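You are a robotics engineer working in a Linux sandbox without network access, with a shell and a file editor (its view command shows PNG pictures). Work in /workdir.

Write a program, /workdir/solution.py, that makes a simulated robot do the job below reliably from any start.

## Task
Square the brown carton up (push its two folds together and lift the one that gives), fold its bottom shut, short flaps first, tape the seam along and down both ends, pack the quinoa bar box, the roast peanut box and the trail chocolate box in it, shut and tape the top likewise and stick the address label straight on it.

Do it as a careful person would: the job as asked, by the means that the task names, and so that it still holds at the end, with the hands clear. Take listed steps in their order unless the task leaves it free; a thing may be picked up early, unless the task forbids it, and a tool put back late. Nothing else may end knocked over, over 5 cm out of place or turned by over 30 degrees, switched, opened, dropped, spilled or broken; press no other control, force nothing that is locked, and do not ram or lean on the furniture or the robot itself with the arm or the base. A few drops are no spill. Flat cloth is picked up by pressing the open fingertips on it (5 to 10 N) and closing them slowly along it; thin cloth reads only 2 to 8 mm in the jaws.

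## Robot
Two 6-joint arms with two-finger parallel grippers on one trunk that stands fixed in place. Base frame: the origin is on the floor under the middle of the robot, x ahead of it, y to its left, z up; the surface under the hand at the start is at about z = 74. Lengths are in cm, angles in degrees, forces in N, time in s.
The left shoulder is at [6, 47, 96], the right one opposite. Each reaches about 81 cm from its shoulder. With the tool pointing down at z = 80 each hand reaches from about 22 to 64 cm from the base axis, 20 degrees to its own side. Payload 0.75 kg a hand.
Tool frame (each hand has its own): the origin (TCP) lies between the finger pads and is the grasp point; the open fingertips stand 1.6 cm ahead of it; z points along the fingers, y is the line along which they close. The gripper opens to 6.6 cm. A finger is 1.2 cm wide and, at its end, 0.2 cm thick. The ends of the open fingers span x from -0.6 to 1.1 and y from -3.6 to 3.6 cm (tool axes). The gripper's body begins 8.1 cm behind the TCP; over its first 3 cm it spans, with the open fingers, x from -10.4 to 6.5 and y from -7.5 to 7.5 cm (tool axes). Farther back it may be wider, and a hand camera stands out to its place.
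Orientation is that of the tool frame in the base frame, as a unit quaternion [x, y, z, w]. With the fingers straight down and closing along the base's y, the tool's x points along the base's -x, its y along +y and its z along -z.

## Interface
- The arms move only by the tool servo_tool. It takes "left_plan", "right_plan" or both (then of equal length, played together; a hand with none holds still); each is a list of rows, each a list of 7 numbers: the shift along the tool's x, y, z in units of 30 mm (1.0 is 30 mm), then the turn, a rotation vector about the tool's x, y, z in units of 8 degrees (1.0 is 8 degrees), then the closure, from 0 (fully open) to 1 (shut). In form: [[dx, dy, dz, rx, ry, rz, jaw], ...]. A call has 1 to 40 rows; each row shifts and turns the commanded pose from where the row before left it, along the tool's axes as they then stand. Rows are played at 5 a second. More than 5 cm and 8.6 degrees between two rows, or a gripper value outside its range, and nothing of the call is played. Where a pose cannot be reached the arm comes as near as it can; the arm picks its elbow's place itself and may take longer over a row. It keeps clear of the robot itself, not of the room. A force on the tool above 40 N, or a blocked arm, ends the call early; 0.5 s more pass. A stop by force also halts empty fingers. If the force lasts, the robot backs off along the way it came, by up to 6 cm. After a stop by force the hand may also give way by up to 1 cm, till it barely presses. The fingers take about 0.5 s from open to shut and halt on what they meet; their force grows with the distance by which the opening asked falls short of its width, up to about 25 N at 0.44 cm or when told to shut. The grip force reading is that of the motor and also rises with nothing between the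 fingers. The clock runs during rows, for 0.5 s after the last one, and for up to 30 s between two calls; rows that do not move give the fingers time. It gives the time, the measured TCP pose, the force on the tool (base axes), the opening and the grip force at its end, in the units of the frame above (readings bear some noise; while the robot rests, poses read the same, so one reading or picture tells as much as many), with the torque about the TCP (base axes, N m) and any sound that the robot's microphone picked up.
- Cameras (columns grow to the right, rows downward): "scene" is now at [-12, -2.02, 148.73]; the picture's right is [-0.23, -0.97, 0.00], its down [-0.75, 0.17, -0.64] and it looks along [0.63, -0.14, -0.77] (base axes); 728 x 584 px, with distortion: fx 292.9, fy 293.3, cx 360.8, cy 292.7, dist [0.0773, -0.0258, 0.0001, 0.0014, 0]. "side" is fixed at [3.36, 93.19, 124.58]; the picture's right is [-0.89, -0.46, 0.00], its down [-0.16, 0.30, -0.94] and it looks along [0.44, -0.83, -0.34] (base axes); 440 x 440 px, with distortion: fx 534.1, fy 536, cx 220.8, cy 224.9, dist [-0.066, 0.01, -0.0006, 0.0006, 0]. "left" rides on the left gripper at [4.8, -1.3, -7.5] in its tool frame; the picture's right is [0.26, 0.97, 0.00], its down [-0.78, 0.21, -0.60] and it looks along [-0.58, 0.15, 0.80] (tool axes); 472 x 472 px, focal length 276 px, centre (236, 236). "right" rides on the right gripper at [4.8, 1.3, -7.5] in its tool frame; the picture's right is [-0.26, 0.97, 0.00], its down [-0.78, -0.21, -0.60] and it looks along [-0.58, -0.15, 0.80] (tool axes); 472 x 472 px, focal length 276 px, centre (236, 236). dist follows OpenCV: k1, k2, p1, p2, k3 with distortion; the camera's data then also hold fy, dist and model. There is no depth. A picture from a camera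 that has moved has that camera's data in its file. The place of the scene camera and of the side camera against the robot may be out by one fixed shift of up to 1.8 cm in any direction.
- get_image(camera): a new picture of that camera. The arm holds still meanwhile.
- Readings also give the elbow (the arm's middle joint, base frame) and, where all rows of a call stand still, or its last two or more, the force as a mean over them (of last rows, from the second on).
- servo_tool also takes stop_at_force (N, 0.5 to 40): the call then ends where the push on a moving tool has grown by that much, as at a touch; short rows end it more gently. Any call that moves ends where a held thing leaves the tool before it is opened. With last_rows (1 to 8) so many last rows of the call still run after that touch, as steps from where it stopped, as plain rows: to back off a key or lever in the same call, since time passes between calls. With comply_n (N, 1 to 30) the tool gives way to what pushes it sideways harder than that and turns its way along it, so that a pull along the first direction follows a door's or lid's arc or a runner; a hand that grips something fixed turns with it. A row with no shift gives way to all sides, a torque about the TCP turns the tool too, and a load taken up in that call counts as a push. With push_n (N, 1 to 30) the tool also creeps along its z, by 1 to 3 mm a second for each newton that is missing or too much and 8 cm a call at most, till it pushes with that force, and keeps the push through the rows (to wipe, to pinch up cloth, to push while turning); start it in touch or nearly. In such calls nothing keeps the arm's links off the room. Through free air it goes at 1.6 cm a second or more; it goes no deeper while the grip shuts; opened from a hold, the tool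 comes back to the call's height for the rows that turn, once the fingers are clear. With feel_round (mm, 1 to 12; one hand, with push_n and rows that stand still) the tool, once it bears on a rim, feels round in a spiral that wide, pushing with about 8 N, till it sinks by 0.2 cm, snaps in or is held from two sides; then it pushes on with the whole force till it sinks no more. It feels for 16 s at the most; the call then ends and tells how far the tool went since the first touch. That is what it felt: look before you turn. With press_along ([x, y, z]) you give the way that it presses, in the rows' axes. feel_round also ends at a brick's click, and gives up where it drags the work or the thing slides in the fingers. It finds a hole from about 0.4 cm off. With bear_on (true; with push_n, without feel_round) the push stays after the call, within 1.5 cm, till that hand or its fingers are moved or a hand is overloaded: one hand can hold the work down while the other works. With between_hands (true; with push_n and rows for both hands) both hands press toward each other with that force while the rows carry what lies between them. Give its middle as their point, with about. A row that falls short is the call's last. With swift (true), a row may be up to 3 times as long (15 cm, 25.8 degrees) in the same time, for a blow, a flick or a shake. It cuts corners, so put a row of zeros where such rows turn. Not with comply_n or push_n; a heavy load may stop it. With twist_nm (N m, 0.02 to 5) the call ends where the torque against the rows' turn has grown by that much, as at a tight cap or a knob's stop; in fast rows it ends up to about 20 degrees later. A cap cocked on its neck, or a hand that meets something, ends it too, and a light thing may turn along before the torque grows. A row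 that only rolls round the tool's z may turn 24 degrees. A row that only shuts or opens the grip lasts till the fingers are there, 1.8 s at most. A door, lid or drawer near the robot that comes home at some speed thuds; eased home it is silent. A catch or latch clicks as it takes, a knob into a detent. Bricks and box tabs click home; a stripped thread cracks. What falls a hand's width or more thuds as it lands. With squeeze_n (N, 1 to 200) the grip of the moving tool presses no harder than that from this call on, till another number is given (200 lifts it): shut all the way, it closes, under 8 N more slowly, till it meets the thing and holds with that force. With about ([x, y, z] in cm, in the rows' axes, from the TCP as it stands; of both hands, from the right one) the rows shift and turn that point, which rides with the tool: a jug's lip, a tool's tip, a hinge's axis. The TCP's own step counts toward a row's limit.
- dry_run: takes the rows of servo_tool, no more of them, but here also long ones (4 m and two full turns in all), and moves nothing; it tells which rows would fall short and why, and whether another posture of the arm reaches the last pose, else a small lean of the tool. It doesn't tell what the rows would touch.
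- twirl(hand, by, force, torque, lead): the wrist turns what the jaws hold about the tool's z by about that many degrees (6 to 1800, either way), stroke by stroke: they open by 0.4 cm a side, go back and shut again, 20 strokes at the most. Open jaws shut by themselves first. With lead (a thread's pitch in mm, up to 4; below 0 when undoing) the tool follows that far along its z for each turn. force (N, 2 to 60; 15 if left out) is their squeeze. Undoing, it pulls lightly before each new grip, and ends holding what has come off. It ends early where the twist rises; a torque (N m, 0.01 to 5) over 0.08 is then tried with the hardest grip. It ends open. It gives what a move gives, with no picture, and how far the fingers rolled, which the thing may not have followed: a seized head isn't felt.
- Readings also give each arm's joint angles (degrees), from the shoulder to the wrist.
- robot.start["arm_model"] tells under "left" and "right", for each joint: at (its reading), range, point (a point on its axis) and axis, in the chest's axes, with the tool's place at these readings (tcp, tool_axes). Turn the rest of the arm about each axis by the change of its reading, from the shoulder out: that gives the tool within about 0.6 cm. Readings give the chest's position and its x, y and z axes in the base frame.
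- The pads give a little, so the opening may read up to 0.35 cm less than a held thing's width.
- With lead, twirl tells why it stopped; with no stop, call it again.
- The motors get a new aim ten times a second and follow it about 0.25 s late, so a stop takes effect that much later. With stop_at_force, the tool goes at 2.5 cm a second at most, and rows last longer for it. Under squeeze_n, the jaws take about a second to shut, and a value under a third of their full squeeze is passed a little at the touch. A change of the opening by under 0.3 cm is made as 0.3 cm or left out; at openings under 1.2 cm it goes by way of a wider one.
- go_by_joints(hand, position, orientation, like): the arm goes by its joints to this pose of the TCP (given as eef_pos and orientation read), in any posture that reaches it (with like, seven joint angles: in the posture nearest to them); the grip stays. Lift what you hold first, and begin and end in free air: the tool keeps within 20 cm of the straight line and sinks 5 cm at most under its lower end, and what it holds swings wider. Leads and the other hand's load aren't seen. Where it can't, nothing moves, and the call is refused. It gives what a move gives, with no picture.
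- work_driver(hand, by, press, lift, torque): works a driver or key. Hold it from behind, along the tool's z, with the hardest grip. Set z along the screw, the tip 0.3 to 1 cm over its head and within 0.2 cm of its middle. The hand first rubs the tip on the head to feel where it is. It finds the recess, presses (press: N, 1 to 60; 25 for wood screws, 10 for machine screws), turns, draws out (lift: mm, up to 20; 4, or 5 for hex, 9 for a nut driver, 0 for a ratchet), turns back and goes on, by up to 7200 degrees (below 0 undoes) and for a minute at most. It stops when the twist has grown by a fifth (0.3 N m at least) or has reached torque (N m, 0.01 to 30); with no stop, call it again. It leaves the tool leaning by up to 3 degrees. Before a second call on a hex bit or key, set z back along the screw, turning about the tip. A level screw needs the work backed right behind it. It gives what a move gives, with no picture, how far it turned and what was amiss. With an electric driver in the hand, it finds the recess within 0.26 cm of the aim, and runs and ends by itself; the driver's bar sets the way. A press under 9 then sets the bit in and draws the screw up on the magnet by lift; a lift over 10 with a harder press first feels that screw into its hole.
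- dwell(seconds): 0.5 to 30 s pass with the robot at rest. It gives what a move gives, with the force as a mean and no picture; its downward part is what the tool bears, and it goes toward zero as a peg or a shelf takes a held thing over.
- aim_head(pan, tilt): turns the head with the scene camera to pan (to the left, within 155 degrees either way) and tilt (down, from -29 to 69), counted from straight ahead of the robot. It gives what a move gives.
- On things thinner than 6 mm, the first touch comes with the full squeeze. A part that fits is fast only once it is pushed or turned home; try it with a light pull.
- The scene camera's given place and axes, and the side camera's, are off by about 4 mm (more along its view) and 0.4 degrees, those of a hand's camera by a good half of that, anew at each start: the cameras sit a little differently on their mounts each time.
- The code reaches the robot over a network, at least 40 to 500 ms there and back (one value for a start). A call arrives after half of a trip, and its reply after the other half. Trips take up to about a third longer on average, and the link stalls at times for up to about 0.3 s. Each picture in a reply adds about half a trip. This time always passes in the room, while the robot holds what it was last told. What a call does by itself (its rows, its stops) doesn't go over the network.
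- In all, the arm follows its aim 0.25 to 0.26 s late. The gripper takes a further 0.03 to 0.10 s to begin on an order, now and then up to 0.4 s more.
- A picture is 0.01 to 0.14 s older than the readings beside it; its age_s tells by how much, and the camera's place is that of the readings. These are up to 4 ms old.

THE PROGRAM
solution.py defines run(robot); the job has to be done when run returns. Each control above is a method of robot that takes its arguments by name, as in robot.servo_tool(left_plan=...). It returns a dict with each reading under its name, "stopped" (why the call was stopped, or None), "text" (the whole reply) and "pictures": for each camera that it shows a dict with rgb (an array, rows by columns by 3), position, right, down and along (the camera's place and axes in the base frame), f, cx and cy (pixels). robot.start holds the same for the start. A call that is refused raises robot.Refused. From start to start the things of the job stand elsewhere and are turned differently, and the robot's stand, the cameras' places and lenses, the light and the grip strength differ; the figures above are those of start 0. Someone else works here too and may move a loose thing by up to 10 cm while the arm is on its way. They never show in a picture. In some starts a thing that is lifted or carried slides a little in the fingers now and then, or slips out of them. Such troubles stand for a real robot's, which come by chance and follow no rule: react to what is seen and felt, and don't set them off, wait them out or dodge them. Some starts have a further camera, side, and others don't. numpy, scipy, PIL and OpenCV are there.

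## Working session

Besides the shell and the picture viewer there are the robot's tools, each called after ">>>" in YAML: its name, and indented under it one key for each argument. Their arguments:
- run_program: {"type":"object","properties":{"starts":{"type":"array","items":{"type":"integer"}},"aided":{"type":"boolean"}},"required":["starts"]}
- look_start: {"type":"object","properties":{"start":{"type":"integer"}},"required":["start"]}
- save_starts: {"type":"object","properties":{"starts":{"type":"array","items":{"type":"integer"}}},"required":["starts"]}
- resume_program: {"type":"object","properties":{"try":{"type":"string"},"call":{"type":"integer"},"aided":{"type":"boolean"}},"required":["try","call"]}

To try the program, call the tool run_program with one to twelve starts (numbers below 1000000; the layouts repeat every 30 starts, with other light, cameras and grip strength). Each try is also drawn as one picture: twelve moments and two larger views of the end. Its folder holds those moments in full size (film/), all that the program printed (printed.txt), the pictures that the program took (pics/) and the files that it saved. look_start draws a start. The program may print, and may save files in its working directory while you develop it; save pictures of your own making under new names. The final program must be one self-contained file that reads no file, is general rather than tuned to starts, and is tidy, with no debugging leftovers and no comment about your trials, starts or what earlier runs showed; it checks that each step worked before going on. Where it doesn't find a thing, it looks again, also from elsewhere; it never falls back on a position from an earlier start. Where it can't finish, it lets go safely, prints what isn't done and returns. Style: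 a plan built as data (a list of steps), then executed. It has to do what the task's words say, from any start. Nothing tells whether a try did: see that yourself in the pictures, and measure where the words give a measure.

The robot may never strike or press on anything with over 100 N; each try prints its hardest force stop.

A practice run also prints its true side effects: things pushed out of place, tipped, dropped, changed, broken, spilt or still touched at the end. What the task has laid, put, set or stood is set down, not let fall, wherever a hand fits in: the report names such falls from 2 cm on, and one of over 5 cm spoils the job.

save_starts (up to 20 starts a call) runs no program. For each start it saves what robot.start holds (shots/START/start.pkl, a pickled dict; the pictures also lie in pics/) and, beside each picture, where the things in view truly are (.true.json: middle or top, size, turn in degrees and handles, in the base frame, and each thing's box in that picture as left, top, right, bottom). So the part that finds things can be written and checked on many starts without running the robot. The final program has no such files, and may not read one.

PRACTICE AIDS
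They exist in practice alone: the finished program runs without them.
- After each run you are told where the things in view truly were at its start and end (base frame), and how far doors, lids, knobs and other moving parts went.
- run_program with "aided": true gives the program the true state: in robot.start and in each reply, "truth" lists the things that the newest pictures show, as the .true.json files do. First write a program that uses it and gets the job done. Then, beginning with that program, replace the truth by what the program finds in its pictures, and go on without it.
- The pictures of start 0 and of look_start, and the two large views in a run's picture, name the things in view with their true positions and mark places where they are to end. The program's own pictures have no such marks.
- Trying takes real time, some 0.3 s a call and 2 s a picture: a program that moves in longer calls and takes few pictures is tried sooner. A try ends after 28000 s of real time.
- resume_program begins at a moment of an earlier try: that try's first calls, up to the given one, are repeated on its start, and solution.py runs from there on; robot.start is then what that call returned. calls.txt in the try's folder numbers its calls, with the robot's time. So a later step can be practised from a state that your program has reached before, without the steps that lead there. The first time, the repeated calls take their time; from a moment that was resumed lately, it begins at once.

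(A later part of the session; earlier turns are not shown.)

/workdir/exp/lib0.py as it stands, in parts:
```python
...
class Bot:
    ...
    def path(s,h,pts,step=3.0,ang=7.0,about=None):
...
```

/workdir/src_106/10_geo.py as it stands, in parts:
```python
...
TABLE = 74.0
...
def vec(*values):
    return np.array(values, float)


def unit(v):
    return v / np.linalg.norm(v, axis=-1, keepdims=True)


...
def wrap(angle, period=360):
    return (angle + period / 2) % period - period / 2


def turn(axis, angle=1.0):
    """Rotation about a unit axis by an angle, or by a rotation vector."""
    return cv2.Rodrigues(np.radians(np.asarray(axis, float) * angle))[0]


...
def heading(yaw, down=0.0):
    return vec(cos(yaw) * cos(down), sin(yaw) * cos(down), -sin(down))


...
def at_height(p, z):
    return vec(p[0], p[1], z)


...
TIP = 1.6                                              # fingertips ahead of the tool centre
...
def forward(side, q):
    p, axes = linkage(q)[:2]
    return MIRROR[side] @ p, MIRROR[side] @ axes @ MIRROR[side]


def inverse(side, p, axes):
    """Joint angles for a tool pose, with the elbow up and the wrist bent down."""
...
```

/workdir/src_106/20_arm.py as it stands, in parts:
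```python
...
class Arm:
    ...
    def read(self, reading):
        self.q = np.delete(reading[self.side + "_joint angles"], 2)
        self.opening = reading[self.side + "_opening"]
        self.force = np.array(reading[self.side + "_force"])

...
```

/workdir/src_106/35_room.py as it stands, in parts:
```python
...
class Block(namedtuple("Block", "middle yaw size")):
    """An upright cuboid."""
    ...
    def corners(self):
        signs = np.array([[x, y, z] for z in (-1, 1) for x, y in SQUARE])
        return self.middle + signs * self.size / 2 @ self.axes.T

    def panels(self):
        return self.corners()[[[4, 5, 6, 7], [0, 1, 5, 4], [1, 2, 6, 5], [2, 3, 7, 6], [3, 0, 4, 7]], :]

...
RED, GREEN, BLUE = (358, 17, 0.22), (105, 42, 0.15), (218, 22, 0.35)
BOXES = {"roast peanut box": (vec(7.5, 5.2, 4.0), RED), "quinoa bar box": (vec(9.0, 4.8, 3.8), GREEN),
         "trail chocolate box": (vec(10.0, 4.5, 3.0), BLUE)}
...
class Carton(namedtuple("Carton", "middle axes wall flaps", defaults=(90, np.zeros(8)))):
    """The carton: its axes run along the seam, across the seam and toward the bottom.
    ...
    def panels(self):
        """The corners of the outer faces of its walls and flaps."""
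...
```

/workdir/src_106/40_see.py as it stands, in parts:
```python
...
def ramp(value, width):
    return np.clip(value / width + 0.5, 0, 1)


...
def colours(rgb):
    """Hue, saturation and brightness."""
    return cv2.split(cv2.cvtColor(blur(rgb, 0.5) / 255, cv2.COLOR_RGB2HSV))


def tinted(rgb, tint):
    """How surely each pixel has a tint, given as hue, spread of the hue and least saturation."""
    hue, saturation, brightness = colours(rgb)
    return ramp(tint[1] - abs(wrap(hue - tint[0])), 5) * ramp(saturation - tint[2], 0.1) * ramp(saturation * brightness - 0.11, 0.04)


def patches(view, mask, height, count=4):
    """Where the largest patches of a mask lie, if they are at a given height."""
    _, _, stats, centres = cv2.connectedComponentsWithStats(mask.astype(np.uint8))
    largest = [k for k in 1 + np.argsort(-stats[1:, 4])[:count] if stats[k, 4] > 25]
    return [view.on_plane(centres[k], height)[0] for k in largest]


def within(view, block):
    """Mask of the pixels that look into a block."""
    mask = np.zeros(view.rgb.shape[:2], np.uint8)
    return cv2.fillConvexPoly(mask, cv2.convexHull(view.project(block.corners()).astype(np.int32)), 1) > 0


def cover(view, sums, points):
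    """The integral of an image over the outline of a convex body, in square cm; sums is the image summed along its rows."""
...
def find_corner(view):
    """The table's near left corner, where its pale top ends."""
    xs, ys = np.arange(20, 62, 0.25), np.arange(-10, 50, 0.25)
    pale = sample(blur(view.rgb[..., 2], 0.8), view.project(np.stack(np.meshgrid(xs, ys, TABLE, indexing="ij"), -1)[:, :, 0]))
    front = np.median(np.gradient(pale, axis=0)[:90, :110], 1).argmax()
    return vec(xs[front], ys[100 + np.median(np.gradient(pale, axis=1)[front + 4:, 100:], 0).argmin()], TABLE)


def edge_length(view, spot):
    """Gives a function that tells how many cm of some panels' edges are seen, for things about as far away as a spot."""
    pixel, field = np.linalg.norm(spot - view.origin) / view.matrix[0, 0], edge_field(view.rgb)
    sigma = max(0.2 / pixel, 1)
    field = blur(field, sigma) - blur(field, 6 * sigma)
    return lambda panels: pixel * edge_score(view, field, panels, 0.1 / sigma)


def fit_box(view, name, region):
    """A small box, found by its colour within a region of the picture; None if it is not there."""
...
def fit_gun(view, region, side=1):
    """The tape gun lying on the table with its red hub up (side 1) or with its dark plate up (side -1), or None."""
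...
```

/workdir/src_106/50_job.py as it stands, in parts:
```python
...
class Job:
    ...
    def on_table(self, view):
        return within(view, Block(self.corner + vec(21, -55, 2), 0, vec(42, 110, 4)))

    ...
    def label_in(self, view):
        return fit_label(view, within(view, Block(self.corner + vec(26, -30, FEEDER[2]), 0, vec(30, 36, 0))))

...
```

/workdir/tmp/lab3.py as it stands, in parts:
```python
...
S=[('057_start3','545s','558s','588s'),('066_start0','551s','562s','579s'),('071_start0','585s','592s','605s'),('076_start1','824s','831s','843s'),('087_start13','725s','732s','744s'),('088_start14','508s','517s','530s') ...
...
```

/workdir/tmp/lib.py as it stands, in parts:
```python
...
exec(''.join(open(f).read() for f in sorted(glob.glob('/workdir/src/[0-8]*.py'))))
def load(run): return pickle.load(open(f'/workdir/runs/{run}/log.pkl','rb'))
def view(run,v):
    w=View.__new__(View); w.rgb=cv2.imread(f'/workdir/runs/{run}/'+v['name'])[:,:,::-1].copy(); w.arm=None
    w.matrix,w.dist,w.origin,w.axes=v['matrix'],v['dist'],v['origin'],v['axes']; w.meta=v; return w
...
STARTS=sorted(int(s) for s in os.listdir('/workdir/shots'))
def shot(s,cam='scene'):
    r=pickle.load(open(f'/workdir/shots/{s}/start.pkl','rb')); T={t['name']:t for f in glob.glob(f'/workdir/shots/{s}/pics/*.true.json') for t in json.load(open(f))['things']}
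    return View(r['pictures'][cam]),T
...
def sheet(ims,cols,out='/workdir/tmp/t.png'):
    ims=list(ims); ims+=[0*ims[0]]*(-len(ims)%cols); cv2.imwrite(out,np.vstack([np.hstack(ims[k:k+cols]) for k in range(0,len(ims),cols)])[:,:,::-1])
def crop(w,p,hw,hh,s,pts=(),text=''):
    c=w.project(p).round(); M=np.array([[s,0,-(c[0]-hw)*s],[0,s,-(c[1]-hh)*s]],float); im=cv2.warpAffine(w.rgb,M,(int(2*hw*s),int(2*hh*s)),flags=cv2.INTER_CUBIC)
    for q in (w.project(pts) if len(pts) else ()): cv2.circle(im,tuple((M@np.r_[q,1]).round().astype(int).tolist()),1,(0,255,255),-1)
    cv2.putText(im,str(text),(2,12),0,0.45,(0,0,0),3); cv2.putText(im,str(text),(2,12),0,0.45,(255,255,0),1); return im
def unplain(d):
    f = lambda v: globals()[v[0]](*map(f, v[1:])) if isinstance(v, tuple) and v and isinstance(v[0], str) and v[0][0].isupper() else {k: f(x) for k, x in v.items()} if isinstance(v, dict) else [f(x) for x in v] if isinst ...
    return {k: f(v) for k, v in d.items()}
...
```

View /workdir/tmp/a.png

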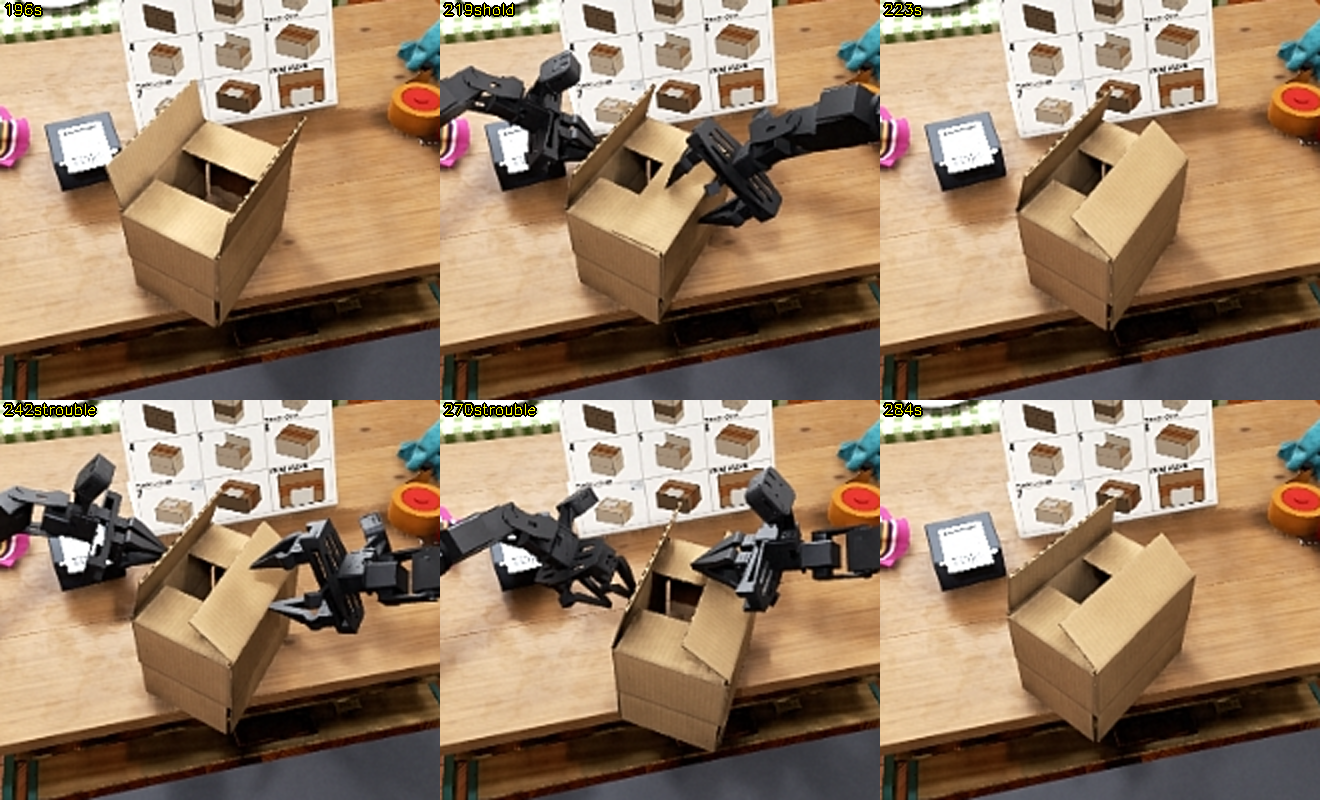

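```bash
cd /workdir && cat > tmp/fl4.py <<'E'
exec(open('/workdir/tmp/lib.py').read())
for d in sorted(glob.glob('/workdir/runs/%s_*'%sys.argv[1])):
  run=os.path.basename(d); L=load(run); S=L['snaps']; arms=S['end']['arms']
  for k in ('12','24'):
    if k not in S: continue
    a=S[k]['n']; b=S.get(str(int(k)+1),S['end'])['n']; C=Carton(*S[k]['job']['carton'][1:]); rim,yaw=C.seam; R=turn(Z,yaw)
    for side,A,sg in zip(('left','right'),arms,(1,-1)):
      if side not in sys.argv[2:]: continue
      o=[]
      for e in L['log']:
        if a<e['n']<b and e['k'].startswith('servo'):
            q=np.delete(e['r'][side+'_joint angles'],2); p,ax=forward(side,q+A['zero']); g=e['goal'][side]
            tip=p+ax[:,2]*TIP
            if e['r'][side+'_opening']>3: tip=max((tip+s*ax[:,1]*3.3 for s in (1,-1)),key=lambda t:t[2])
            t=(tip-rim)@R; y,z=t[1]*sg+7.5,t[2]; F=np.array(e['r'][side+'_force'])@R; M=-F[1]*sg*z+F[2]*y
            if g[3][2]<-1 and g[3][2]>-30: o.append('%2.0f/%.1f/%2.0f'%(np.degrees(np.arctan2(y,z)),np.hypot(y,z),M))
      print(run[-2:],k,side[0],' '.join(o[:int(os.environ.get('N',9))]))
E
python3 tmp/fl4.py 106 left; python3 tmp/fl4.py 106 right
```

```text
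60 12 l  3/5.3/22  6/5.5/32 14/5.3/41 27/5.7/47 41/5.6/45 50/5.6/38 60/5.4/35 76/4.9/33 77/4.7/50
60 24 l 12/5.6/18 15/5.2/24 21/5.3/30 24/5.6/34 34/5.5/46 47/5.4/36 52/5.5/42 70/5.2/44 80/4.6/40
61 12 l  3/5.4/23  6/5.4/32 12/5.2/37 24/5.1/51 32/5.1/50 43/5.0/46 50/4.8/37 64/4.5/37 77/5.2/54
61 24 l 11/5.0/21 17/6.0/18 19/6.0/26 29/6.1/36 41/6.1/40 51/5.8/37 62/5.6/32 77/5.1/32 78/4.9/36
63 12 l  4/5.3/23  4/4.7/26  7/4.2/36 19/4.2/44 29/4.2/47 31/4.2/42 38/4.3/40 49/4.1/37 77/5.0/43
65 12 l  1/5.1/24  6/5.5/38 21/5.6/52 29/5.5/45 43/5.5/46 60/5.2/33 63/5.4/35 77/5.1/32 79/5.1/45
65 24 l 16/5.5/18 16/5.6/14 21/5.3/22 26/5.4/31 33/5.3/39 44/5.3/40 54/5.3/32 71/5.0/38 82/5.0/42
66 12 l -0/5.3/27  5/6.1/39 16/5.8/46 30/5.5/47 38/5.3/48 46/5.1/35 55/4.9/36 74/5.6/32 74/5.3/50
66 24 l 10/5.4/20 13/5.5/26 18/5.4/29 23/5.4/38 36/5.3/46 45/5.1/42 55/5.0/33 76/5.2/27 76/5.2/50
67 12 l  4/5.6/18  5/4.8/31  9/4.8/32 22/4.9/40 32/4.8/45 36/4.8/41 48/4.7/39 63/4.3/36 79/4.8/42
67 24 l 13/4.8/19 16/6.0/16 19/5.5/28 25/5.6/34 38/5.5/42 50/5.4/38 57/5.4/43 71/5.2/39 81/4.6/36
72 12 l -0/5.3/25  6/4.6/30 10/4.0/34 23/4.4/45 28/4.3/51 29/4.4/45 29/4.0/46 29/3.4/47 21/1.9/23
78 12 l -1/5.1/26  6/5.9/35 17/5.7/47 30/5.6/45 43/5.4/45 50/5.2/37 62/5.0/33 73/5.5/29 75/5.2/36
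78 24 l  9/5.2/14 15/5.9/17 20/5.6/32 27/5.6/35 38/5.4/41 49/5.2/39 59/5.1/32 69/4.9/29 76/4.7/41
79 12 l  5/6.1/28  5/5.4/26 12/5.4/38 24/5.4/51 38/5.2/43 47/5.1/39 54/4.9/38 74/4.8/24 76/5.0/43
79 24 l 15/5.7/14 14/5.6/13 20/5.4/30 24/5.4/36 34/5.5/48 47/5.4/40 56/5.3/37 69/5.1/32 79/5.1/44
85 12 l  5/5.6/31  8/5.2/32 11/4.5/30 24/4.3/38 28/4.9/46 30/4.8/46 41/4.5/37 66/4.3/34 82/5.3/46
85 24 l  1/5.1/22  8/5.3/33 15/5.2/36 32/5.1/33 47/6.3/35 56/6.4/28 66/6.2/29 73/5.2/19 78/4.6/24
86 12 l  3/5.1/22  4/4.9/29 13/5.0/40 21/5.1/49 32/4.9/47 36/4.9/41 47/4.8/33 67/4.5/29 79/4.9/33
86 24 l 13/5.4/17 15/5.6/16 18/5.4/21 25/5.5/39 35/5.5/41 49/5.6/43 60/5.4/37 74/5.2/35 80/4.8/30
60 12 r  6/6.5/24 15/6.1/45 27/5.5/48 36/5.6/50 46/5.6/44 55/5.5/42 65/5.3/36 73/5.1/58 85/4.8/41
60 24 r  9/6.6/13 16/6.1/11 25/6.0/ 9 37/5.9/40 45/5.7/35 55/5.4/41 66/5.0/28 78/4.6/25 87/4.6/30
61 12 r  7/6.4/29 16/6.2/50 26/6.2/90 34/6.1/81 45/5.8/76 57/5.2/38 67/5.2/35 73/5.2/38 86/4.7/32
61 24 r  8/6.4/11 16/6.2/ 5 26/6.1/12 36/5.9/38 45/5.8/39 56/5.7/34 63/5.3/34 76/4.9/26 88/4.7/36
63 12 r  5/6.0/26 15/6.4/49 27/6.0/52 35/6.0/44 45/5.9/46 55/5.6/31 63/5.4/39 74/5.1/42 85/4.8/56
65 12 r  6/6.5/32 15/6.3/63 27/5.8/58 37/5.7/55 46/5.5/54 55/5.3/46 64/5.3/40 75/5.1/39 83/5.0/31
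65 24 r  8/6.8/21 15/6.0/17 25/5.9/20 37/5.9/34 46/5.8/33 54/5.8/51 64/5.3/31 75/5.0/30 86/4.8/29
66 12 r  5/6.5/28 15/6.2/54 27/5.9/40 35/5.7/37 47/5.7/33 53/5.8/61 65/5.2/56 76/5.0/44 84/4.8/54
66 24 r  9/6.5/15 16/6.2/16 26/6.2/21 37/6.1/37 44/5.7/38 55/5.6/41 64/5.3/27 76/4.8/26 87/4.6/24
67 12 r  6/6.4/31 15/6.2/55 28/5.5/54 36/5.6/48 45/5.6/44 56/5.4/33 66/5.0/35 76/4.9/34 84/4.9/48
67 24 r  9/6.5/11 16/5.9/ 8 26/5.8/13 37/5.8/40 45/5.6/37 55/5.4/40 66/5.3/30 79/4.6/25 88/4.6/32
72 12 r  6/6.6/30 14/6.3/65 28/5.7/77 37/5.7/72 47/5.2/64 57/5.0/44 66/4.8/38 78/4.8/35 85/4.6/44
78 12 r  5/6.4/42 16/6.6/71 28/6.0/81 37/5.8/75 45/5.8/67 54/5.6/86 64/5.3/81 78/4.9/49 86/4.9/42
78 24 r  6/6.6/12 15/6.1/15 25/6.0/18 37/6.0/33 45/5.8/38 54/5.6/35 64/5.2/43 76/4.8/33 85/4.6/45
79 12 r  6/6.5/24 14/6.0/52 27/5.8/48 35/5.8/49 45/5.8/38 54/5.7/37 65/5.3/52 75/5.0/38 85/4.7/45
79 24 r  8/6.5/15 16/6.1/ 5 26/5.9/16 37/5.8/36 46/5.7/30 54/5.4/34 66/5.0/28 77/4.8/23 86/4.7/26
85 12 r  4/6.3/32 16/6.2/63 28/5.6/50 37/5.8/50 46/5.8/45 55/5.7/40 65/5.4/39 73/5.2/46 88/4.7/33
85 24 r  6/6.0/39 15/5.9/39 26/6.1/39 36/6.0/83 43/6.2/108 50/6.5/133 68/5.2/56 74/5.1/60 89/4.6/50
86 12 r  5/6.4/27 15/6.3/58 28/5.8/46 37/5.8/47 45/5.8/40 55/5.7/38 63/5.6/59 75/5.2/48 86/4.8/36
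86 24 r  8/6.4/12 16/6.2/14 25/6.1/16 36/5.9/36 46/5.8/38 55/5.6/41 66/5.2/28 77/4.7/34 87/4.6/24
```

```bash
cd /workdir && cat src/dev_pre.py; cat > tmp/x.py <<'E'
exec(open('/workdir/tmp/lib.py').read())
run='106_start72'
L=load(run); A=L['snaps']['end']['arms'][0]
for e in L['log']:
    if 208<=e['n']<=218:
        q=np.delete(e['r']['left_joint angles'],2)+A['zero']; g=e['goal']['left']; qg=inverse('left',g[0],g[1])
        print(e['n'], qg.round(), qg-q, e.keys() if e['n']==208 else '', np.array(e['r']['left_force']).round(), (inverse('left',*e['aim']['left'])-(q-A['zero'])) if 'aim' in e else '')
E
python3 tmp/x.py
```

```text
# ---------------------------------------------------------------- DEV
import sys, pickle, base64, traceback, zlib
np.set_printoptions(precision=1, suppress=True, linewidth=170)
class Proxy:
    def __init__(s, r, n=0):
        s.r, s.n, s.start, s.Refused, s.T, s.log, s.views, s.snaps, s.fresh, s.step = r, n, r.start, r.Refused, {}, [], [], {}, {}, ''
        s.note(r.start)
    def note(s, r):
        s.fresh = {t['name'].replace('brown carton ', ''): t for t in r.get('truth', [])}; s.T.update(s.fresh)
    def __getattr__(s, k):
        def f(**kw):
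            s.n += 1; r = getattr(s.r, k)(**kw); s.note(r)
            if k != 'get_image':
                s.log.append(dict(n=s.n, k=k, aim={a.side: a.aim for a in s.arms}, goal={a.side: tuple(a.goal) for a in s.arms}, r={a: b for a, b in r.items() if a not in ('pictures', 'truth')}))
                x = [l for l in r.get('text', '').split('\n') if l and not l.startswith(('left', 'right', 'chest', 'head', 'time', 'stop', 'truth'))]
                x = [l for l in x if not l.startswith('heard')]
                if x: print('   #%d' % s.n, ' '.join(x)[:200])
            return r
        return f
    def save(s): pickle.dump(dict(log=s.log, views=s.views, snaps=s.snaps), open('log.pkl', 'wb'))
208 [ 36.  51.  47.  70.  64. -89.] [ 0.2 -1.4  1.2 -0.1 -0.6 -0.4] dict_keys(['n', 'k', 'aim', 'goal', 'r']) [ 7. -6. -2.] [ 0.3 -3.5  1.2  0.3 -0.9 -0.2]
209 [ 38.  51.  46.  67.  64. -87.] [ 0.5 -1.3  1.3  0.3 -0.3 -0.7]  [ 3.  3. -0.] [ 3.  -2.6  0.6  0.4 -0.4 -0.5]
210 [ 39.  51.  46.  65.  63. -84.] [ 1.1 -1.2  0.6  0.4 -0.5 -0.6]  [4. 5. 0.] [ 3.8 -2.9  1.   0.5 -0.6 -0.4]
211 [ 40.  51.  45.  62.  62. -82.] [ 1.7 -1.  -0.4  0.1 -0.3 -0.3]  [6. 6. 1.] [ 5.2 -2.6  0.5  0.1 -0.4 -0.1]
212 [ 41.  52.  44.  60.  62. -80.] [ 1.3 -0.5 -0.   0.4  0.1 -0.4]  [ 3. 12.  1.] [ 5.9 -2.   0.6  0.4 -0.  -0.2]
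213 [ 42.  53.  43.  58.  62. -79.] [ 1.6 -0.  -0.2  0.3 -0.1 -0.1]  [ 4. 12.  4.] [ 6.3 -1.4  0.5  0.2 -0.3  0.1]
214 [ 43.  53.  42.  55.  62. -77.] [ 1.9  0.4  0.3  0.3 -0.3 -0.2]  [-2. 14.  5.] [ 4.8 -0.9  0.9  0.1 -0.5 -0. ]
215 [ 44.  54.  41.  53.  62. -75.] [ 2.4  0.4  0.8 -0.3 -0.3 -0.6]  [-2. 12. 10.] [ 3.4 -0.5  1.7 -0.5 -0.4 -0.4]
216 [ 44.  55.  40.  51.  62. -74.] [ 2.9  0.5  0.9 -0.6 -0.4 -0.3]  [ 3.  7. 15.] [ 3.5 -0.1  2.  -0.9 -0.1 -0.1]
217 [ 44.  56.  38.  49.  62. -72.] [ 3.7 -0.3  1.7 -0.5 -0.8 -0.6]  [ 4.  6. 17.] [ 3.7 -0.5  2.9 -0.9 -0.6 -0.4]
218 [ 44.  56.  38.  49.  62. -72.] [ 4.4 -1.6  1.8  0.4 -0.9 -0.9]  [ 0.  7. 12.] [ 4.4 -1.   2.6 -0.2 -0.6 -0.7]
```

```bash
cd /workdir && cat > tmp/fl5.py <<'E'
exec(open('/workdir/tmp/lib.py').read())
# lags of both hands (along the fold direction, z) per stage
for d in sorted(glob.glob('/workdir/runs/%s*'%sys.argv[1])):
  run=os.path.basename(d); L=load(run); S=L['snaps']; arms=S['end']['arms']
  for k in sys.argv[2:]:
    if k not in S: continue
    a=S[k]['n']; nxt=S.get(str(int(k)+1),S['end']); b=nxt['n']; C=Carton(*nxt['job']['carton'][1:]); rim,yaw=C.seam
    short=int(k)%12!=0; d=-heading(yaw if short else yaw-90); o=[]
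    for e in L['log']:
        if a<e['n']<b and e['k'].startswith('servo') and min(e['goal'][s][3][2] for s in ('left','right'))<-0.5:
            t=[]
            for side,A,sg in zip(('left','right'),arms,(1,-1)):
                q=np.delete(e['r'][side+'_joint angles'],2); p,ax=forward(side,q+A['zero']); g=e['goal'][side]
                lag=g[0]+g[1][:,2]*TIP-p-ax[:,2]*TIP
                t.append('%.0f,%.0f'%(10*sg*lag@d,10*lag[2])+('f%.0f'%(-sg*np.array(e['r'][side+'_force'])@d) if side=='left' else ''))
            o.append('/'.join(t))
    print(run[-2:],k,' '.join(o[:int(os.environ.get('N',7))]).replace('-0,','0,').replace('-0/','0/'))
E
python3 tmp/fl5.py 106_start6 9 12;
```

```text
60 9 0,1f7/-1,-4 2,2f8/-1,-4 0,2f8/1,-2 1,1f7/3,1 1,-0f7/3,1 1,-1f7/3,2 1,-1f5/3,2
60 12 -1,0f4/-1,-5 4,-1f5/0,-1 4,-2f5/1,5 5,-2f6/1,2 6,-1f5/0,0 5,0f4/0,-0 3,-1f3/-1,-0
61 9 1,2f6/-3,-2 6,2f7/-1,-0 3,0f8/2,3 2,3f8/2,3 3,1f9/2,3 5,1f8/3,3 4,1f6/3,3
61 12 4,8f5/-2,-4 5,4f7/-1,-2 10,1f8/-1,-1 10,0f8/-1,-2 9,-0f7/-1,-1 -2,-1f6/1,3 -4,-6f6/0,2
63 9 0,2f6/0,0 5,1f9/1,1 4,1f9/1,1 0,1f10/1,1 2,0f8/1,0 2,-0f7/1,0 1,-0f7/1,0
63 12 3,6f5/0,-0 1,6f5/-1,-3 1,2f5/-1,1 2,-3f5/-1,-1 2,-1f4/-2,-2 -1,2f4/-2,-1 2,1f2/-1,-2
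65 9 0,1f6/-1,-2 3,1f8/1,-1 4,3f9/1,-1 2,2f7/2,1 2,0f9/2,1 1,1f7/2,1 2,-1f5/2,2
65 12 7,7f5/-1,-4 4,3f7/-1,-3 4,2f4/0,3 4,2f5/0,2 2,-4f5/0,1 2,-2f5/1,1 1,-2f5/0,-1
66 9 3,4f7/0,-2 2,2f10/0,-1 0,2f9/1,-1 1,1f9/2,-1 0,-0f9/3,1 2,-1f9/3,1 1,-3f7/3,1
66 12 1,-2f5/0,-4 0,-2f4/0,-2 0,-5f4/-1,2 0,-6f4/0,1 0,-4f4/-1,1 2,-1f2/-2,-3 4,-1f3/0,0
67 9 1,2f6/-1,-1 5,2f9/-1,-1 2,3f8/-1,-2 2,1f10/0,-0 1,4f9/0,-0 4,-1f7/1,-0 4,-1f5/1,0
67 12 0,3f4/-1,-4 5,2f6/0,-2 5,2f6/1,5 5,2f6/1,2 6,2f5/0,-0 3,1f4/0,1 0,1f4/2,2
```

>>> save_starts:
  starts: [300,301,302,303,304,305,306,307,308,309,310,311,312,313,314,315,316,317,318,319]

```text
shots/300: start.pkl, pics/000_scene.true.json, pics/000_right.true.json, pics/000_left.true.json, pics/000_side.true.json
shots/301: start.pkl, pics/000_scene.true.json, pics/000_right.true.json, pics/000_left.true.json, pics/000_side.true.json
shots/302: start.pkl, pics/000_scene.true.json, pics/000_right.true.json, pics/000_left.true.json, pics/000_side.true.json
shots/303: start.pkl, pics/000_scene.true.json, pics/000_right.true.json, pics/000_left.true.json, pics/000_side.true.json
shots/304: start.pkl, pics/000_scene.true.json, pics/000_right.true.json, pics/000_left.true.json, pics/000_side.true.json
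shots/305: start.pkl, pics/000_scene.true.json, pics/000_right.true.json, pics/000_left.true.json, pics/000_side.true.json
shots/306: start.pkl, pics/000_scene.true.json, pics/000_right.true.json, pics/000_left.true.json, pics/000_side.true.json
shots/307: start.pkl, pics/000_scene.true.json, pics/000_right.true.json, pics/000_left.true.json, pics/000_side.true.json
shots/308: start.pkl, pics/000_scene.true.json, pics/000_right.true.json, pics/000_left.true.json, pics/000_side.true.json
shots/309: start.pkl, pics/000_scene.true.json, pics/000_right.true.json, pics/000_left.true.json, pics/000_side.true.json
shots/310: start.pkl, pics/000_scene.true.json, pics/000_right.true.json, pics/000_left.true.json, pics/000_side.true.json
shots/311: start.pkl, pics/000_scene.true.json, pics/000_right.true.json, pics/000_left.true.json, pics/000_side.true.json
shots/312: start.pkl, pics/000_scene.true.json, pics/000_right.true.json, pics/000_left.true.json, pics/000_side.true.json
shots/313: start.pkl, pics/000_scene.true.json, pics/000_right.true.json, pics/000_left.true.json, pics/000_side.true.json
shots/314: start.pkl, pics/000_scene.true.json, pics/000_right.true.json, pics/000_left.true.json, pics/000_side.true.json
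shots/315: start.pkl, pics/000_scene.true.json, pics/000_right.true.json, pics/000_left.true.json, pics/000_side.true.json
shots/316: start.pkl, pics/000_scene.true.json, pics/000_right.true.json, pics/000_left.true.json, pics/000_side.true.json
shots/317: start.pkl, pics/000_scene.true.json, pics/000_right.true.json, pics/000_left.true.json, pics/000_side.true.json
shots/318: start.pkl, pics/000_scene.true.json, pics/000_right.true.json, pics/000_left.true.json, pics/000_side.true.json
shots/319: start.pkl, pics/000_scene.true.json, pics/000_right.true.json, pics/000_left.true.json, pics/000_side.true.json
```

>>> save_starts:
  starts: [330,331,332,333,334,335,336,337,338,339,340,341,342,343,344,345,346,347,348,349]

```text
shots/330: start.pkl, pics/000_scene.true.json, pics/000_right.true.json, pics/000_left.true.json, pics/000_side.true.json
shots/331: start.pkl, pics/000_scene.true.json, pics/000_right.true.json, pics/000_left.true.json, pics/000_side.true.json
shots/332: start.pkl, pics/000_scene.true.json, pics/000_right.true.json, pics/000_left.true.json, pics/000_side.true.json
shots/333: start.pkl, pics/000_scene.true.json, pics/000_right.true.json, pics/000_left.true.json, pics/000_side.true.json
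shots/334: start.pkl, pics/000_scene.true.json, pics/000_right.true.json, pics/000_left.true.json, pics/000_side.true.json
shots/335: start.pkl, pics/000_scene.true.json, pics/000_right.true.json, pics/000_left.true.json, pics/000_side.true.json
shots/336: start.pkl, pics/000_scene.true.json, pics/000_right.true.json, pics/000_left.true.json, pics/000_side.true.json
shots/337: start.pkl, pics/000_scene.true.json, pics/000_right.true.json, pics/000_left.true.json, pics/000_side.true.json
shots/338: start.pkl, pics/000_scene.true.json, pics/000_right.true.json, pics/000_left.true.json, pics/000_side.true.json
shots/339: start.pkl, pics/000_scene.true.json, pics/000_right.true.json, pics/000_left.true.json, pics/000_side.true.json
shots/340: start.pkl, pics/000_scene.true.json, pics/000_right.true.json, pics/000_left.true.json, pics/000_side.true.json
shots/341: start.pkl, pics/000_scene.true.json, pics/000_right.true.json, pics/000_left.true.json, pics/000_side.true.json
shots/342: start.pkl, pics/000_scene.true.json, pics/000_right.true.json, pics/000_left.true.json, pics/000_side.true.json
shots/343: start.pkl, pics/000_scene.true.json, pics/000_right.true.json, pics/000_left.true.json, pics/000_side.true.json
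shots/344: start.pkl, pics/000_scene.true.json, pics/000_right.true.json, pics/000_left.true.json, pics/000_side.true.json
shots/345: start.pkl, pics/000_scene.true.json, pics/000_right.true.json, pics/000_left.true.json, pics/000_side.true.json
shots/346: start.pkl, pics/000_scene.true.json, pics/000_right.true.json, pics/000_left.true.json, pics/000_side.true.json
shots/347: start.pkl, pics/000_scene.true.json, pics/000_right.true.json, pics/000_left.true.json, pics/000_side.true.json
shots/348: start.pkl, pics/000_scene.true.json, pics/000_right.true.json, pics/000_left.true.json, pics/000_side.true.json
shots/349: start.pkl, pics/000_scene.true.json, pics/000_right.true.json, pics/000_left.true.json, pics/000_side.true.json
```

>>> save_starts:
  starts: [320,321,322,323,324,350,351,352,353,354,372,373,374,375,376,377,378,379,380,73]

```text
shots/320: start.pkl, pics/000_scene.true.json, pics/000_right.true.json, pics/000_left.true.json, pics/000_side.true.json
shots/321: start.pkl, pics/000_scene.true.json, pics/000_right.true.json, pics/000_left.true.json, pics/000_side.true.json
shots/322: start.pkl, pics/000_scene.true.json, pics/000_right.true.json, pics/000_left.true.json, pics/000_side.true.json
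shots/323: start.pkl, pics/000_scene.true.json, pics/000_right.true.json, pics/000_left.true.json, pics/000_side.true.json
shots/324: start.pkl, pics/000_scene.true.json, pics/000_right.true.json, pics/000_left.true.json, pics/000_side.true.json
shots/350: start.pkl, pics/000_scene.true.json, pics/000_right.true.json, pics/000_left.true.json, pics/000_side.true.json
shots/351: start.pkl, pics/000_scene.true.json, pics/000_right.true.json, pics/000_left.true.json, pics/000_side.true.json
shots/352: start.pkl, pics/000_scene.true.json, pics/000_right.true.json, pics/000_left.true.json, pics/000_side.true.json
shots/353: start.pkl, pics/000_scene.true.json, pics/000_right.true.json, pics/000_left.true.json, pics/000_side.true.json
shots/354: start.pkl, pics/000_scene.true.json, pics/000_right.true.json, pics/000_left.true.json, pics/000_side.true.json
shots/372: start.pkl, pics/000_scene.true.json, pics/000_right.true.json, pics/000_left.true.json, pics/000_side.true.json
shots/373: start.pkl, pics/000_scene.true.json, pics/000_right.true.json, pics/000_left.true.json, pics/000_side.true.json
shots/374: start.pkl, pics/000_scene.true.json, pics/000_right.true.json, pics/000_left.true.json, pics/000_side.true.json
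shots/375: start.pkl, pics/000_scene.true.json, pics/000_right.true.json, pics/000_left.true.json, pics/000_side.true.json
shots/376: start.pkl, pics/000_scene.true.json, pics/000_right.true.json, pics/000_left.true.json, pics/000_side.true.json
shots/377: start.pkl, pics/000_scene.true.json, pics/000_right.true.json, pics/000_left.true.json, pics/000_side.true.json
shots/378: start.pkl, pics/000_scene.true.json, pics/000_right.true.json, pics/000_left.true.json, pics/000_side.true.json
shots/379: start.pkl, pics/000_scene.true.json, pics/000_right.true.json, pics/000_left.true.json, pics/000_side.true.json
shots/380: start.pkl, pics/000_scene.true.json, pics/000_right.true.json, pics/000_left.true.json, pics/000_side.true.json
shots/73: start.pkl, pics/000_scene.true.json, pics/000_right.true.json, pics/000_left.true.json, pics/000_side.true.json
```

```bash
cd /workdir && cat tmp/sub.py; ls shots | wc -l; ls tmp | tr '\n' ' '
```

```text
def sub(p,*pairs):
    s=open(p).read()
    for a,b in zip(pairs[::2],pairs[1::2]):
        assert s.count(a)==1,(p,a,s.count(a)); s=s.replace(a,b)
    open(p,'w').write(s)
def cut(p,a,b,new):
    s=open(p).read(); i=s.index(a); j=s.index(b,i) if b else len(s); open(p,'w').write(s[:i]+new+s[j:])
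92
097_start32.png 097_start34.png 097_start38.png 097_start39.png 097_start40.png 097_start41.png 097_start47.png 097_start49.png 097_start51.png 097_start52.png 097_start53.png 097_start54.png a.png a.txt b.png b.txt ba.py ba0.pkl ba1.pkl ba3.pkl bafit.py brief.sh cal.py cal0.pkl cal1.pkl cal2.py cal3.pkl calt.py cartons.pkl comp.py data.py design.py e.py e1.py e2.py e3.py e4.py e5.py e6.py e7.py e8.py e9.py f80.py f80b.py fake.py fall.sh fin.sh fl.py fl2.py fl3.py fl4.py fl5.py fmax.py gh.py gm.py go.sh gr.py gr2.py gunlat.py gunm.py jm.py k1.py k10.py k11.py k12.py k2.py k3.py k4.py k5.py k6.py k7.py k8.py k9.py lab1.py lab2.py lab3.py lab4.py lab5.py lag.py lag2.py lay.pkl lay.py lb.py lg.py lib.py m.py m0.png m1.png m_022_start3.pkl m_058_start0.pkl m_058_start1.pkl m_058_start7.pkl mc.sh mk.py moved.py o1 o2 os.py os2.py pk.py plat.py pts1.npy pts3.npy q.py r2.py ranges.py raw.py refit.py rips.py rl.py sag.py sb.py sf.py sh.py sk.py su.py su2.py sub.py t.png tapestat.py tb.py tc.py tg.py tg2.py th.py tile.py to.py to2.py to3.py top.py tp.py tr.py trk.py ts.py wq.py x.py 
```

```bash
cd /workdir && nproc && cat > tmp/vs.py <<'E'
exec(open('/workdir/tmp/lib.py').read())
from multiprocessing import Pool
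cv2.setNumThreads(1)
_bf=best_fit; B=[0]
def best_fit(*a,**k):
    r=_bf(*a,**k); B[0]=r[0]; return r
def one(s):
    w,T=shot(s); job=Job.__new__(Job); job.corner=find_corner(w); job.things={}
    o='%3d br%3.0f c%s'%(s,np.median(w.rgb[job.on_table(w)]),job.corner[:2]); bad=False
    def err(b,name,per=180):
        nonlocal bad
        t=T.get(name)
        if t is None: return ' %s hid'%name[:3]
        if b is None: bad=True; return ' %s NONE(%.0f)'%(name[:3],B[0])
        d=np.linalg.norm((b.middle-t['centre'])[:2]); dy=wrap(b.yaw-t['yaw'],per); tall=name in BOXES and b.size[2]!=BOXES[name][0][2]
        f=d>3 or abs(dy)>9 or tall; bad|=f
        return ' %s %.1f/%.0f(%.0f)%s'%(name[:3],d,dy,B[0],('!TALL' if tall else '!') if f else '')
    gun=fit_gun(w,job.on_table(w)); o+=err(gun,'red tape gun')
    o+=err(job.label_in(w),next((k for k in T if 'address label' in k),'lab'),90); bad|=B[0]<50
    region=job.on_table(w)&(~within(w,gun) if gun else True)
    for n in BOXES: o+=err(fit_box(w,n,region),n)
    return o,bad
if __name__=='__main__':
    with Pool(4) as p:
        for o,bad in p.map(one,STARTS):
            if bad or len(sys.argv)>1: print(o)
E
time python3 tmp/vs.py
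```

```text
2
  1 br155 c[31.8 25.2] red 1.0/0(40) add NONE(21) roa 0.6/0(79) qui 0.6/1(102) tra 0.6/-1(59)
  2 br121 c[33.8 34. ] red hid add NONE(2) roa 2.0/-1(95) qui 2.1/-1(112) tra NONE(-5)
  3 br188 c[33.8 36.5] red 1.3/-1(37) add 16.7/-4(47)! roa 1.6/-0(94) qui 1.5/-0(111) tra 1.7/-0(65)
  4 br177 c[34.  35.2] red hid add NONE(36) roa 0.5/-86(50)!TALL qui 1.6/-1(82) tra NONE(82)
  6 br168 c[27.5 25.8] red hid add NONE(36) roa 0.2/-3(68) qui 0.1/-0(96) tra 0.1/0(57)
  8 br146 c[31.8 35.2] red hid add NONE(8) roa 0.7/-1(95) qui 0.7/0(100) tra 0.9/0(67)
 10 br145 c[31.8 34. ] red hid add 1.6/1(45) roa 1.4/-0(95) qui 1.4/-1(103) tra 1.5/1(81)
 11 br185 c[32.2 37. ] red 0.8/0(37) add 1.2/2(43) roa 1.2/1(82) qui 1.0/0(98) tra 1.0/-3(58)
 34 br115 c[33.2 34.5] red hid add NONE(22) roa 1.2/-1(92) qui 1.4/-0(103) tra NONE(103)
 36 br150 c[27.8 24. ] red 1.7/-0(35) add NONE(34) roa 1.4/-2(79) qui 1.5/-0(106) tra 1.5/0(70)
 37 br129 c[32.5 36.2] red hid add NONE(28) roa 0.6/-0(101) qui 0.6/-1(104) tra NONE(104)
 38 br175 c[31.5 37. ] red hid add 3.3/2(46)! roa 1.5/-1(94) qui 1.4/3(78) tra 1.2/2(81)
 39 br171 c[28.5 25.8] red 1.8/0(37) add NONE(23) roa 1.2/1(82) qui 1.3/0(106) tra 1.4/1(43)
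 40 br168 c[32.2 35.8] red hid add NONE(34) roa 0.2/-1(91) qui 0.3/-1(91) tra 0.2/-0(77)
 63 br140 c[31.8 36.5] red hid add NONE(29) roa 1.2/1(94) qui 1.0/-0(125) tra NONE(-4)
 65 br159 c[28. 27.] red hid add 1.4/-5(42) roa 1.3/0(91) qui 1.2/-0(108) tra 1.4/2(82)
 66 br164 c[26.8 26.5] red hid add NONE(31) roa 1.2/-3(83) qui 1.2/-0(110) tra 1.2/-0(51)
 67 br168 c[32. 37.] red hid add NONE(31) roa 1.2/0(96) qui 1.2/-1(103) tra 1.3/-1(63)
 73 br226 c[34.2 26. ] red hid add 3.1/0(43)! roa 1.9/-0(92) qui 0.6/-7(37)!TALL tra 2.0/-1(85)
301 br163 c[31.  25.8] red hid add 1.4/-0(42) roa 1.3/1(100) qui 1.2/2(106) tra 1.3/-3(71)
302 br173 c[33.  36.2] red hid add NONE(27) roa 0.9/-1(84) qui 0.8/-1(97) tra NONE(-3)
303 br132 c[33. 36.] red hid add 0.8/-0(48) roa 0.8/0(88) qui 0.7/0(106) tra 0.8/1(44)
304 br143 c[33.5 36. ] red hid add 1.3/1(54) roa 1.2/-1(87) qui 1.1/-1(98) tra NONE(7)
306 br169 c[27.8 26.8] red hid add NONE(33) roa 1.2/-2(77) qui 1.2/-0(108) tra 1.2/0(67)
307 br150 c[33.  35.2] red 0.9/0(41) add 5.1/-1(53)! roa 0.6/0(81) qui 0.5/-2(88) tra 0.6/0(66)
308 br146 c[32.2 37.2] red 0.3/0(43) add NONE(24) roa 1.4/-1(103) qui 1.2/0(104) tra 1.2/0(50)
309 br222 c[27.8 25. ] red 3.0/-0(35)! add 1.5/-2(52) roa 1.1/-0(76) qui 1.3/-0(76) tra 1.3/0(82)
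311 br168 c[33.2 35.2] red hid add 2.8/3(44) roa 1.1/-0(66) qui 0.9/-1(87) tra 1.0/-1(53)
315 br168 c[33.  37.5] red hid add NONE(25) roa 1.8/0(99) qui 1.8/0(112) tra 1.8/1(73)
316 br165 c[33.2 36. ] red hid add NONE(31) roa 0.9/-0(92) qui 0.9/0(99) tra 0.9/-1(75)
319 br138 c[27.2 20.8] red hid add NONE(16) roa 0.2/0(107) qui 0.4/0(112) tra 0.3/0(70)
320 br205 c[32.5 36.8] red hid add NONE(30) roa 1.5/89(57)!TALL qui 1.0/0(90) tra 1.0/-1(69)
321 br165 c[33.2 34.8] red hid add NONE(24) roa 1.1/-0(73) qui 1.1/-3(87) tra NONE(87)
322 br130 c[32.5 36.2] red hid add NONE(32) roa 0.8/-0(84) qui 0.6/-2(88) tra NONE(88)
323 br127 c[33.2 35.8] red hid add NONE(42) roa 0.9/-0(78) qui 0.8/-2(92) tra NONE(92)
331 br135 c[32.5 25. ] red hid add 0.8/0(45) roa 0.8/0(119) qui 0.7/2(103) tra 0.7/-1(87)
333 br158 c[33.5 35.5] red hid add 2.0/0(48) roa 1.3/1(100) qui 1.4/0(126) tra 1.8/-0(64)
334 br178 c[34.2 36. ] red hid add 2.5/-2(43) roa 0.7/89(53)!TALL qui 2.0/1(86) tra NONE(86)
336 br180 c[26.5 26. ] red hid add NONE(34) roa 0.8/-2(84) qui 0.8/0(113) tra 0.7/0(76)
337 br150 c[33.8 36.5] red hid add NONE(34) roa 1.6/1(96) qui 1.5/-1(101) tra 1.5/-0(82)
339 br136 c[27.2 25.8] red 0.1/-1(25) add NONE(23) roa 0.1/1(81) qui 0.2/-0(105) tra 0.1/1(54)
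340 br159 c[31.8 34.2] red hid add NONE(34) roa 1.3/0(86) qui 1.3/-1(92) tra 1.4/-1(65)
341 br123 c[32.5 33.5] red hid add NONE(24) roa 1.7/1(93) qui 1.7/-0(107) tra 1.7/-0(38)
344 br143 c[32.5 35.8] red 0.9/-1(42) add NONE(36) roa 0.7/-2(40)!TALL qui 0.3/-2(93) tra 0.3/-3(54)
350 br139 c[33.2 36.5] red hid add NONE(42) roa 1.2/-1(80) qui 1.2/0(93) tra 1.3/-2(65)
351 br137 c[34.  34.8] red hid add NONE(30) roa 1.6/1(90) qui 1.9/-1(99) tra 1.8/-0(67)
352 br131 c[32.2 36.5] red hid add 0.6/0(63) roa 0.6/-0(92) qui 0.4/-1(97) tra NONE(97)
354 br101 c[33.8 36.2] red hid add NONE(10) roa 1.7/-1(89) qui 1.6/-2(108) tra NONE(108)
372 br166 c[31.5 37. ] red hid add NONE(42) roa 1.4/-0(100) qui 1.2/-1(97) tra NONE(8)
373 br200 c[33.8 25.5] red hid add 1.4/-2(60) roa 1.4/-2(70) qui 0.6/87(42)!TALL tra 1.5/-2(78)
374 br158 c[32.  35.5] red 0.5/-0(48) add 4.0/-2(43)! roa 0.4/-1(90) qui 0.4/-1(94) tra 0.3/-1(83)
375 br102 c[32.8 36.5] red hid add NONE(24) roa 1.0/-0(116) qui 0.9/-0(126) tra NONE(126)
376 br136 c[31.8 36.2] red hid add NONE(17) roa 0.9/-1(108) qui 0.8/0(110) tra 0.7/0(81)
377 br117 c[28.2 26.2] red hid add NONE(36) roa 1.1/0(106) qui 1.0/-0(119) tra 1.3/4(72)
378 br156 c[27.8 30.8] red hid add NONE(31) roa 0.4/-0(78) qui 0.3/-1(95) tra 0.6/1(91)
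380 br171 c[31.8 36. ] red hid add 3.0/1(42)! roa 0.9/-2(74) qui 0.8/-0(87) tra NONE(-3)
real	1m31.956s
user	2m41.624s
sys	0m3.596s
```

```bash
cd /workdir && cat > tmp/x.py <<'E'
exec(open('/workdir/tmp/lib.py').read())
def ways(view,name,region):
    size, tint = BOXES[name]
    colour, (_, saturation, brightness) = tinted(view.rgb, tint) * region, colours(view.rgb)
    glare = ramp(0.2 - saturation, 0.08) * ramp(brightness - 0.6, 0.1) * region
    spots = patches(view, colour > 0.5, TABLE + 2)
    if not spots: return None
    sums, edges = np.cumsum(np.maximum(2 * colour, 1.3 * glare) - 1, 1), edge_length(view, spots[0])
    o=[]
    for way in ([0, 1, 2], [0, 2, 1], [1, 2, 0]):
        guesses = [Block(at_height(spot + ahead * unit(spot - view.origin), TABLE + size[way][2] / 2), yaw, size[way]) for spot, ahead, yaw in product(spots, (0, 3), range(0, 180, 20))]
        o.append(best_fit(lambda box: cover(view, sums, box.corners()) + 2 * edges(box.panels()), guesses))
    return o
ims=[]
for s,n in ((4,'roast peanut box'),(73,'quinoa bar box'),(320,'roast peanut box'),(334,'roast peanut box'),(344,'roast peanut box'),(373,'quinoa bar box')):
    w,T=shot(s); job=Job.__new__(Job); job.corner=find_corner(w); o=ways(w,n,job.on_table(w)); print(s,[round(a) for a,b in o],o[0][1].middle-T[n]['centre'],wrap(o[0][1].yaw-T[n]['yaw'],180))
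    ims.append(crop(w,vec(*T[n]['centre']),30,30,3,o[0][1].corners(),s))
for d in sorted(glob.glob('runs/09*')+glob.glob('runs/10*')):
    run=d[5:]
    if not os.path.exists(d+'/log.pkl'): continue
    seen=set()
    for v in load(run)['views']:
        for n in BOXES:
            t=v['truth'].get(n)
            if t and v['name'][3:]=='s.png' and abs(t.get('tilt',0))>60 and abs(t.get('tilt',0))<120 and t['centre'][2]<79.5 and n in v['world']['things'] and (n,round(t['centre'][0])) not in seen:
                seen.add((n,round(t['centre'][0]))); w=view(run,v); job=Job.__new__(Job); job.corner=v['world']['corner']; o=ways(w,n,job.on_table(w)&~within(w,unplain(v['world'])['things']['gun']))
                print(run,v['name'],n,t['centre'],t['tilt'],o and [round(a) for a,b in o]); ims.append(crop(w,vec(*t['centre']),30,30,3,(),run))
sheet(ims,6)
E
time python3 tmp/x.py
```

```text
4 [87, 54, 67] [ 1.5 -0.3  0. ] 4.0
73 [71, 42, 42] [1.9 0.3 0. ] -0.6000000000000227
320 [101, 62, 72] [0.1 0.9 0. ] -1.2000000000000028
334 [92, 51, 68] [ 2. -0.  0.] -0.4000000000000057
344 [90, 52, 47] [0.3 0.4 0. ] -0.5999999999999943
373 [70, 43, 47] [ 1.4 -0.3  0. ] -2.1999999999999886
real	0m6.725s
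user	0m6.575s
sys	0m0.153s
```

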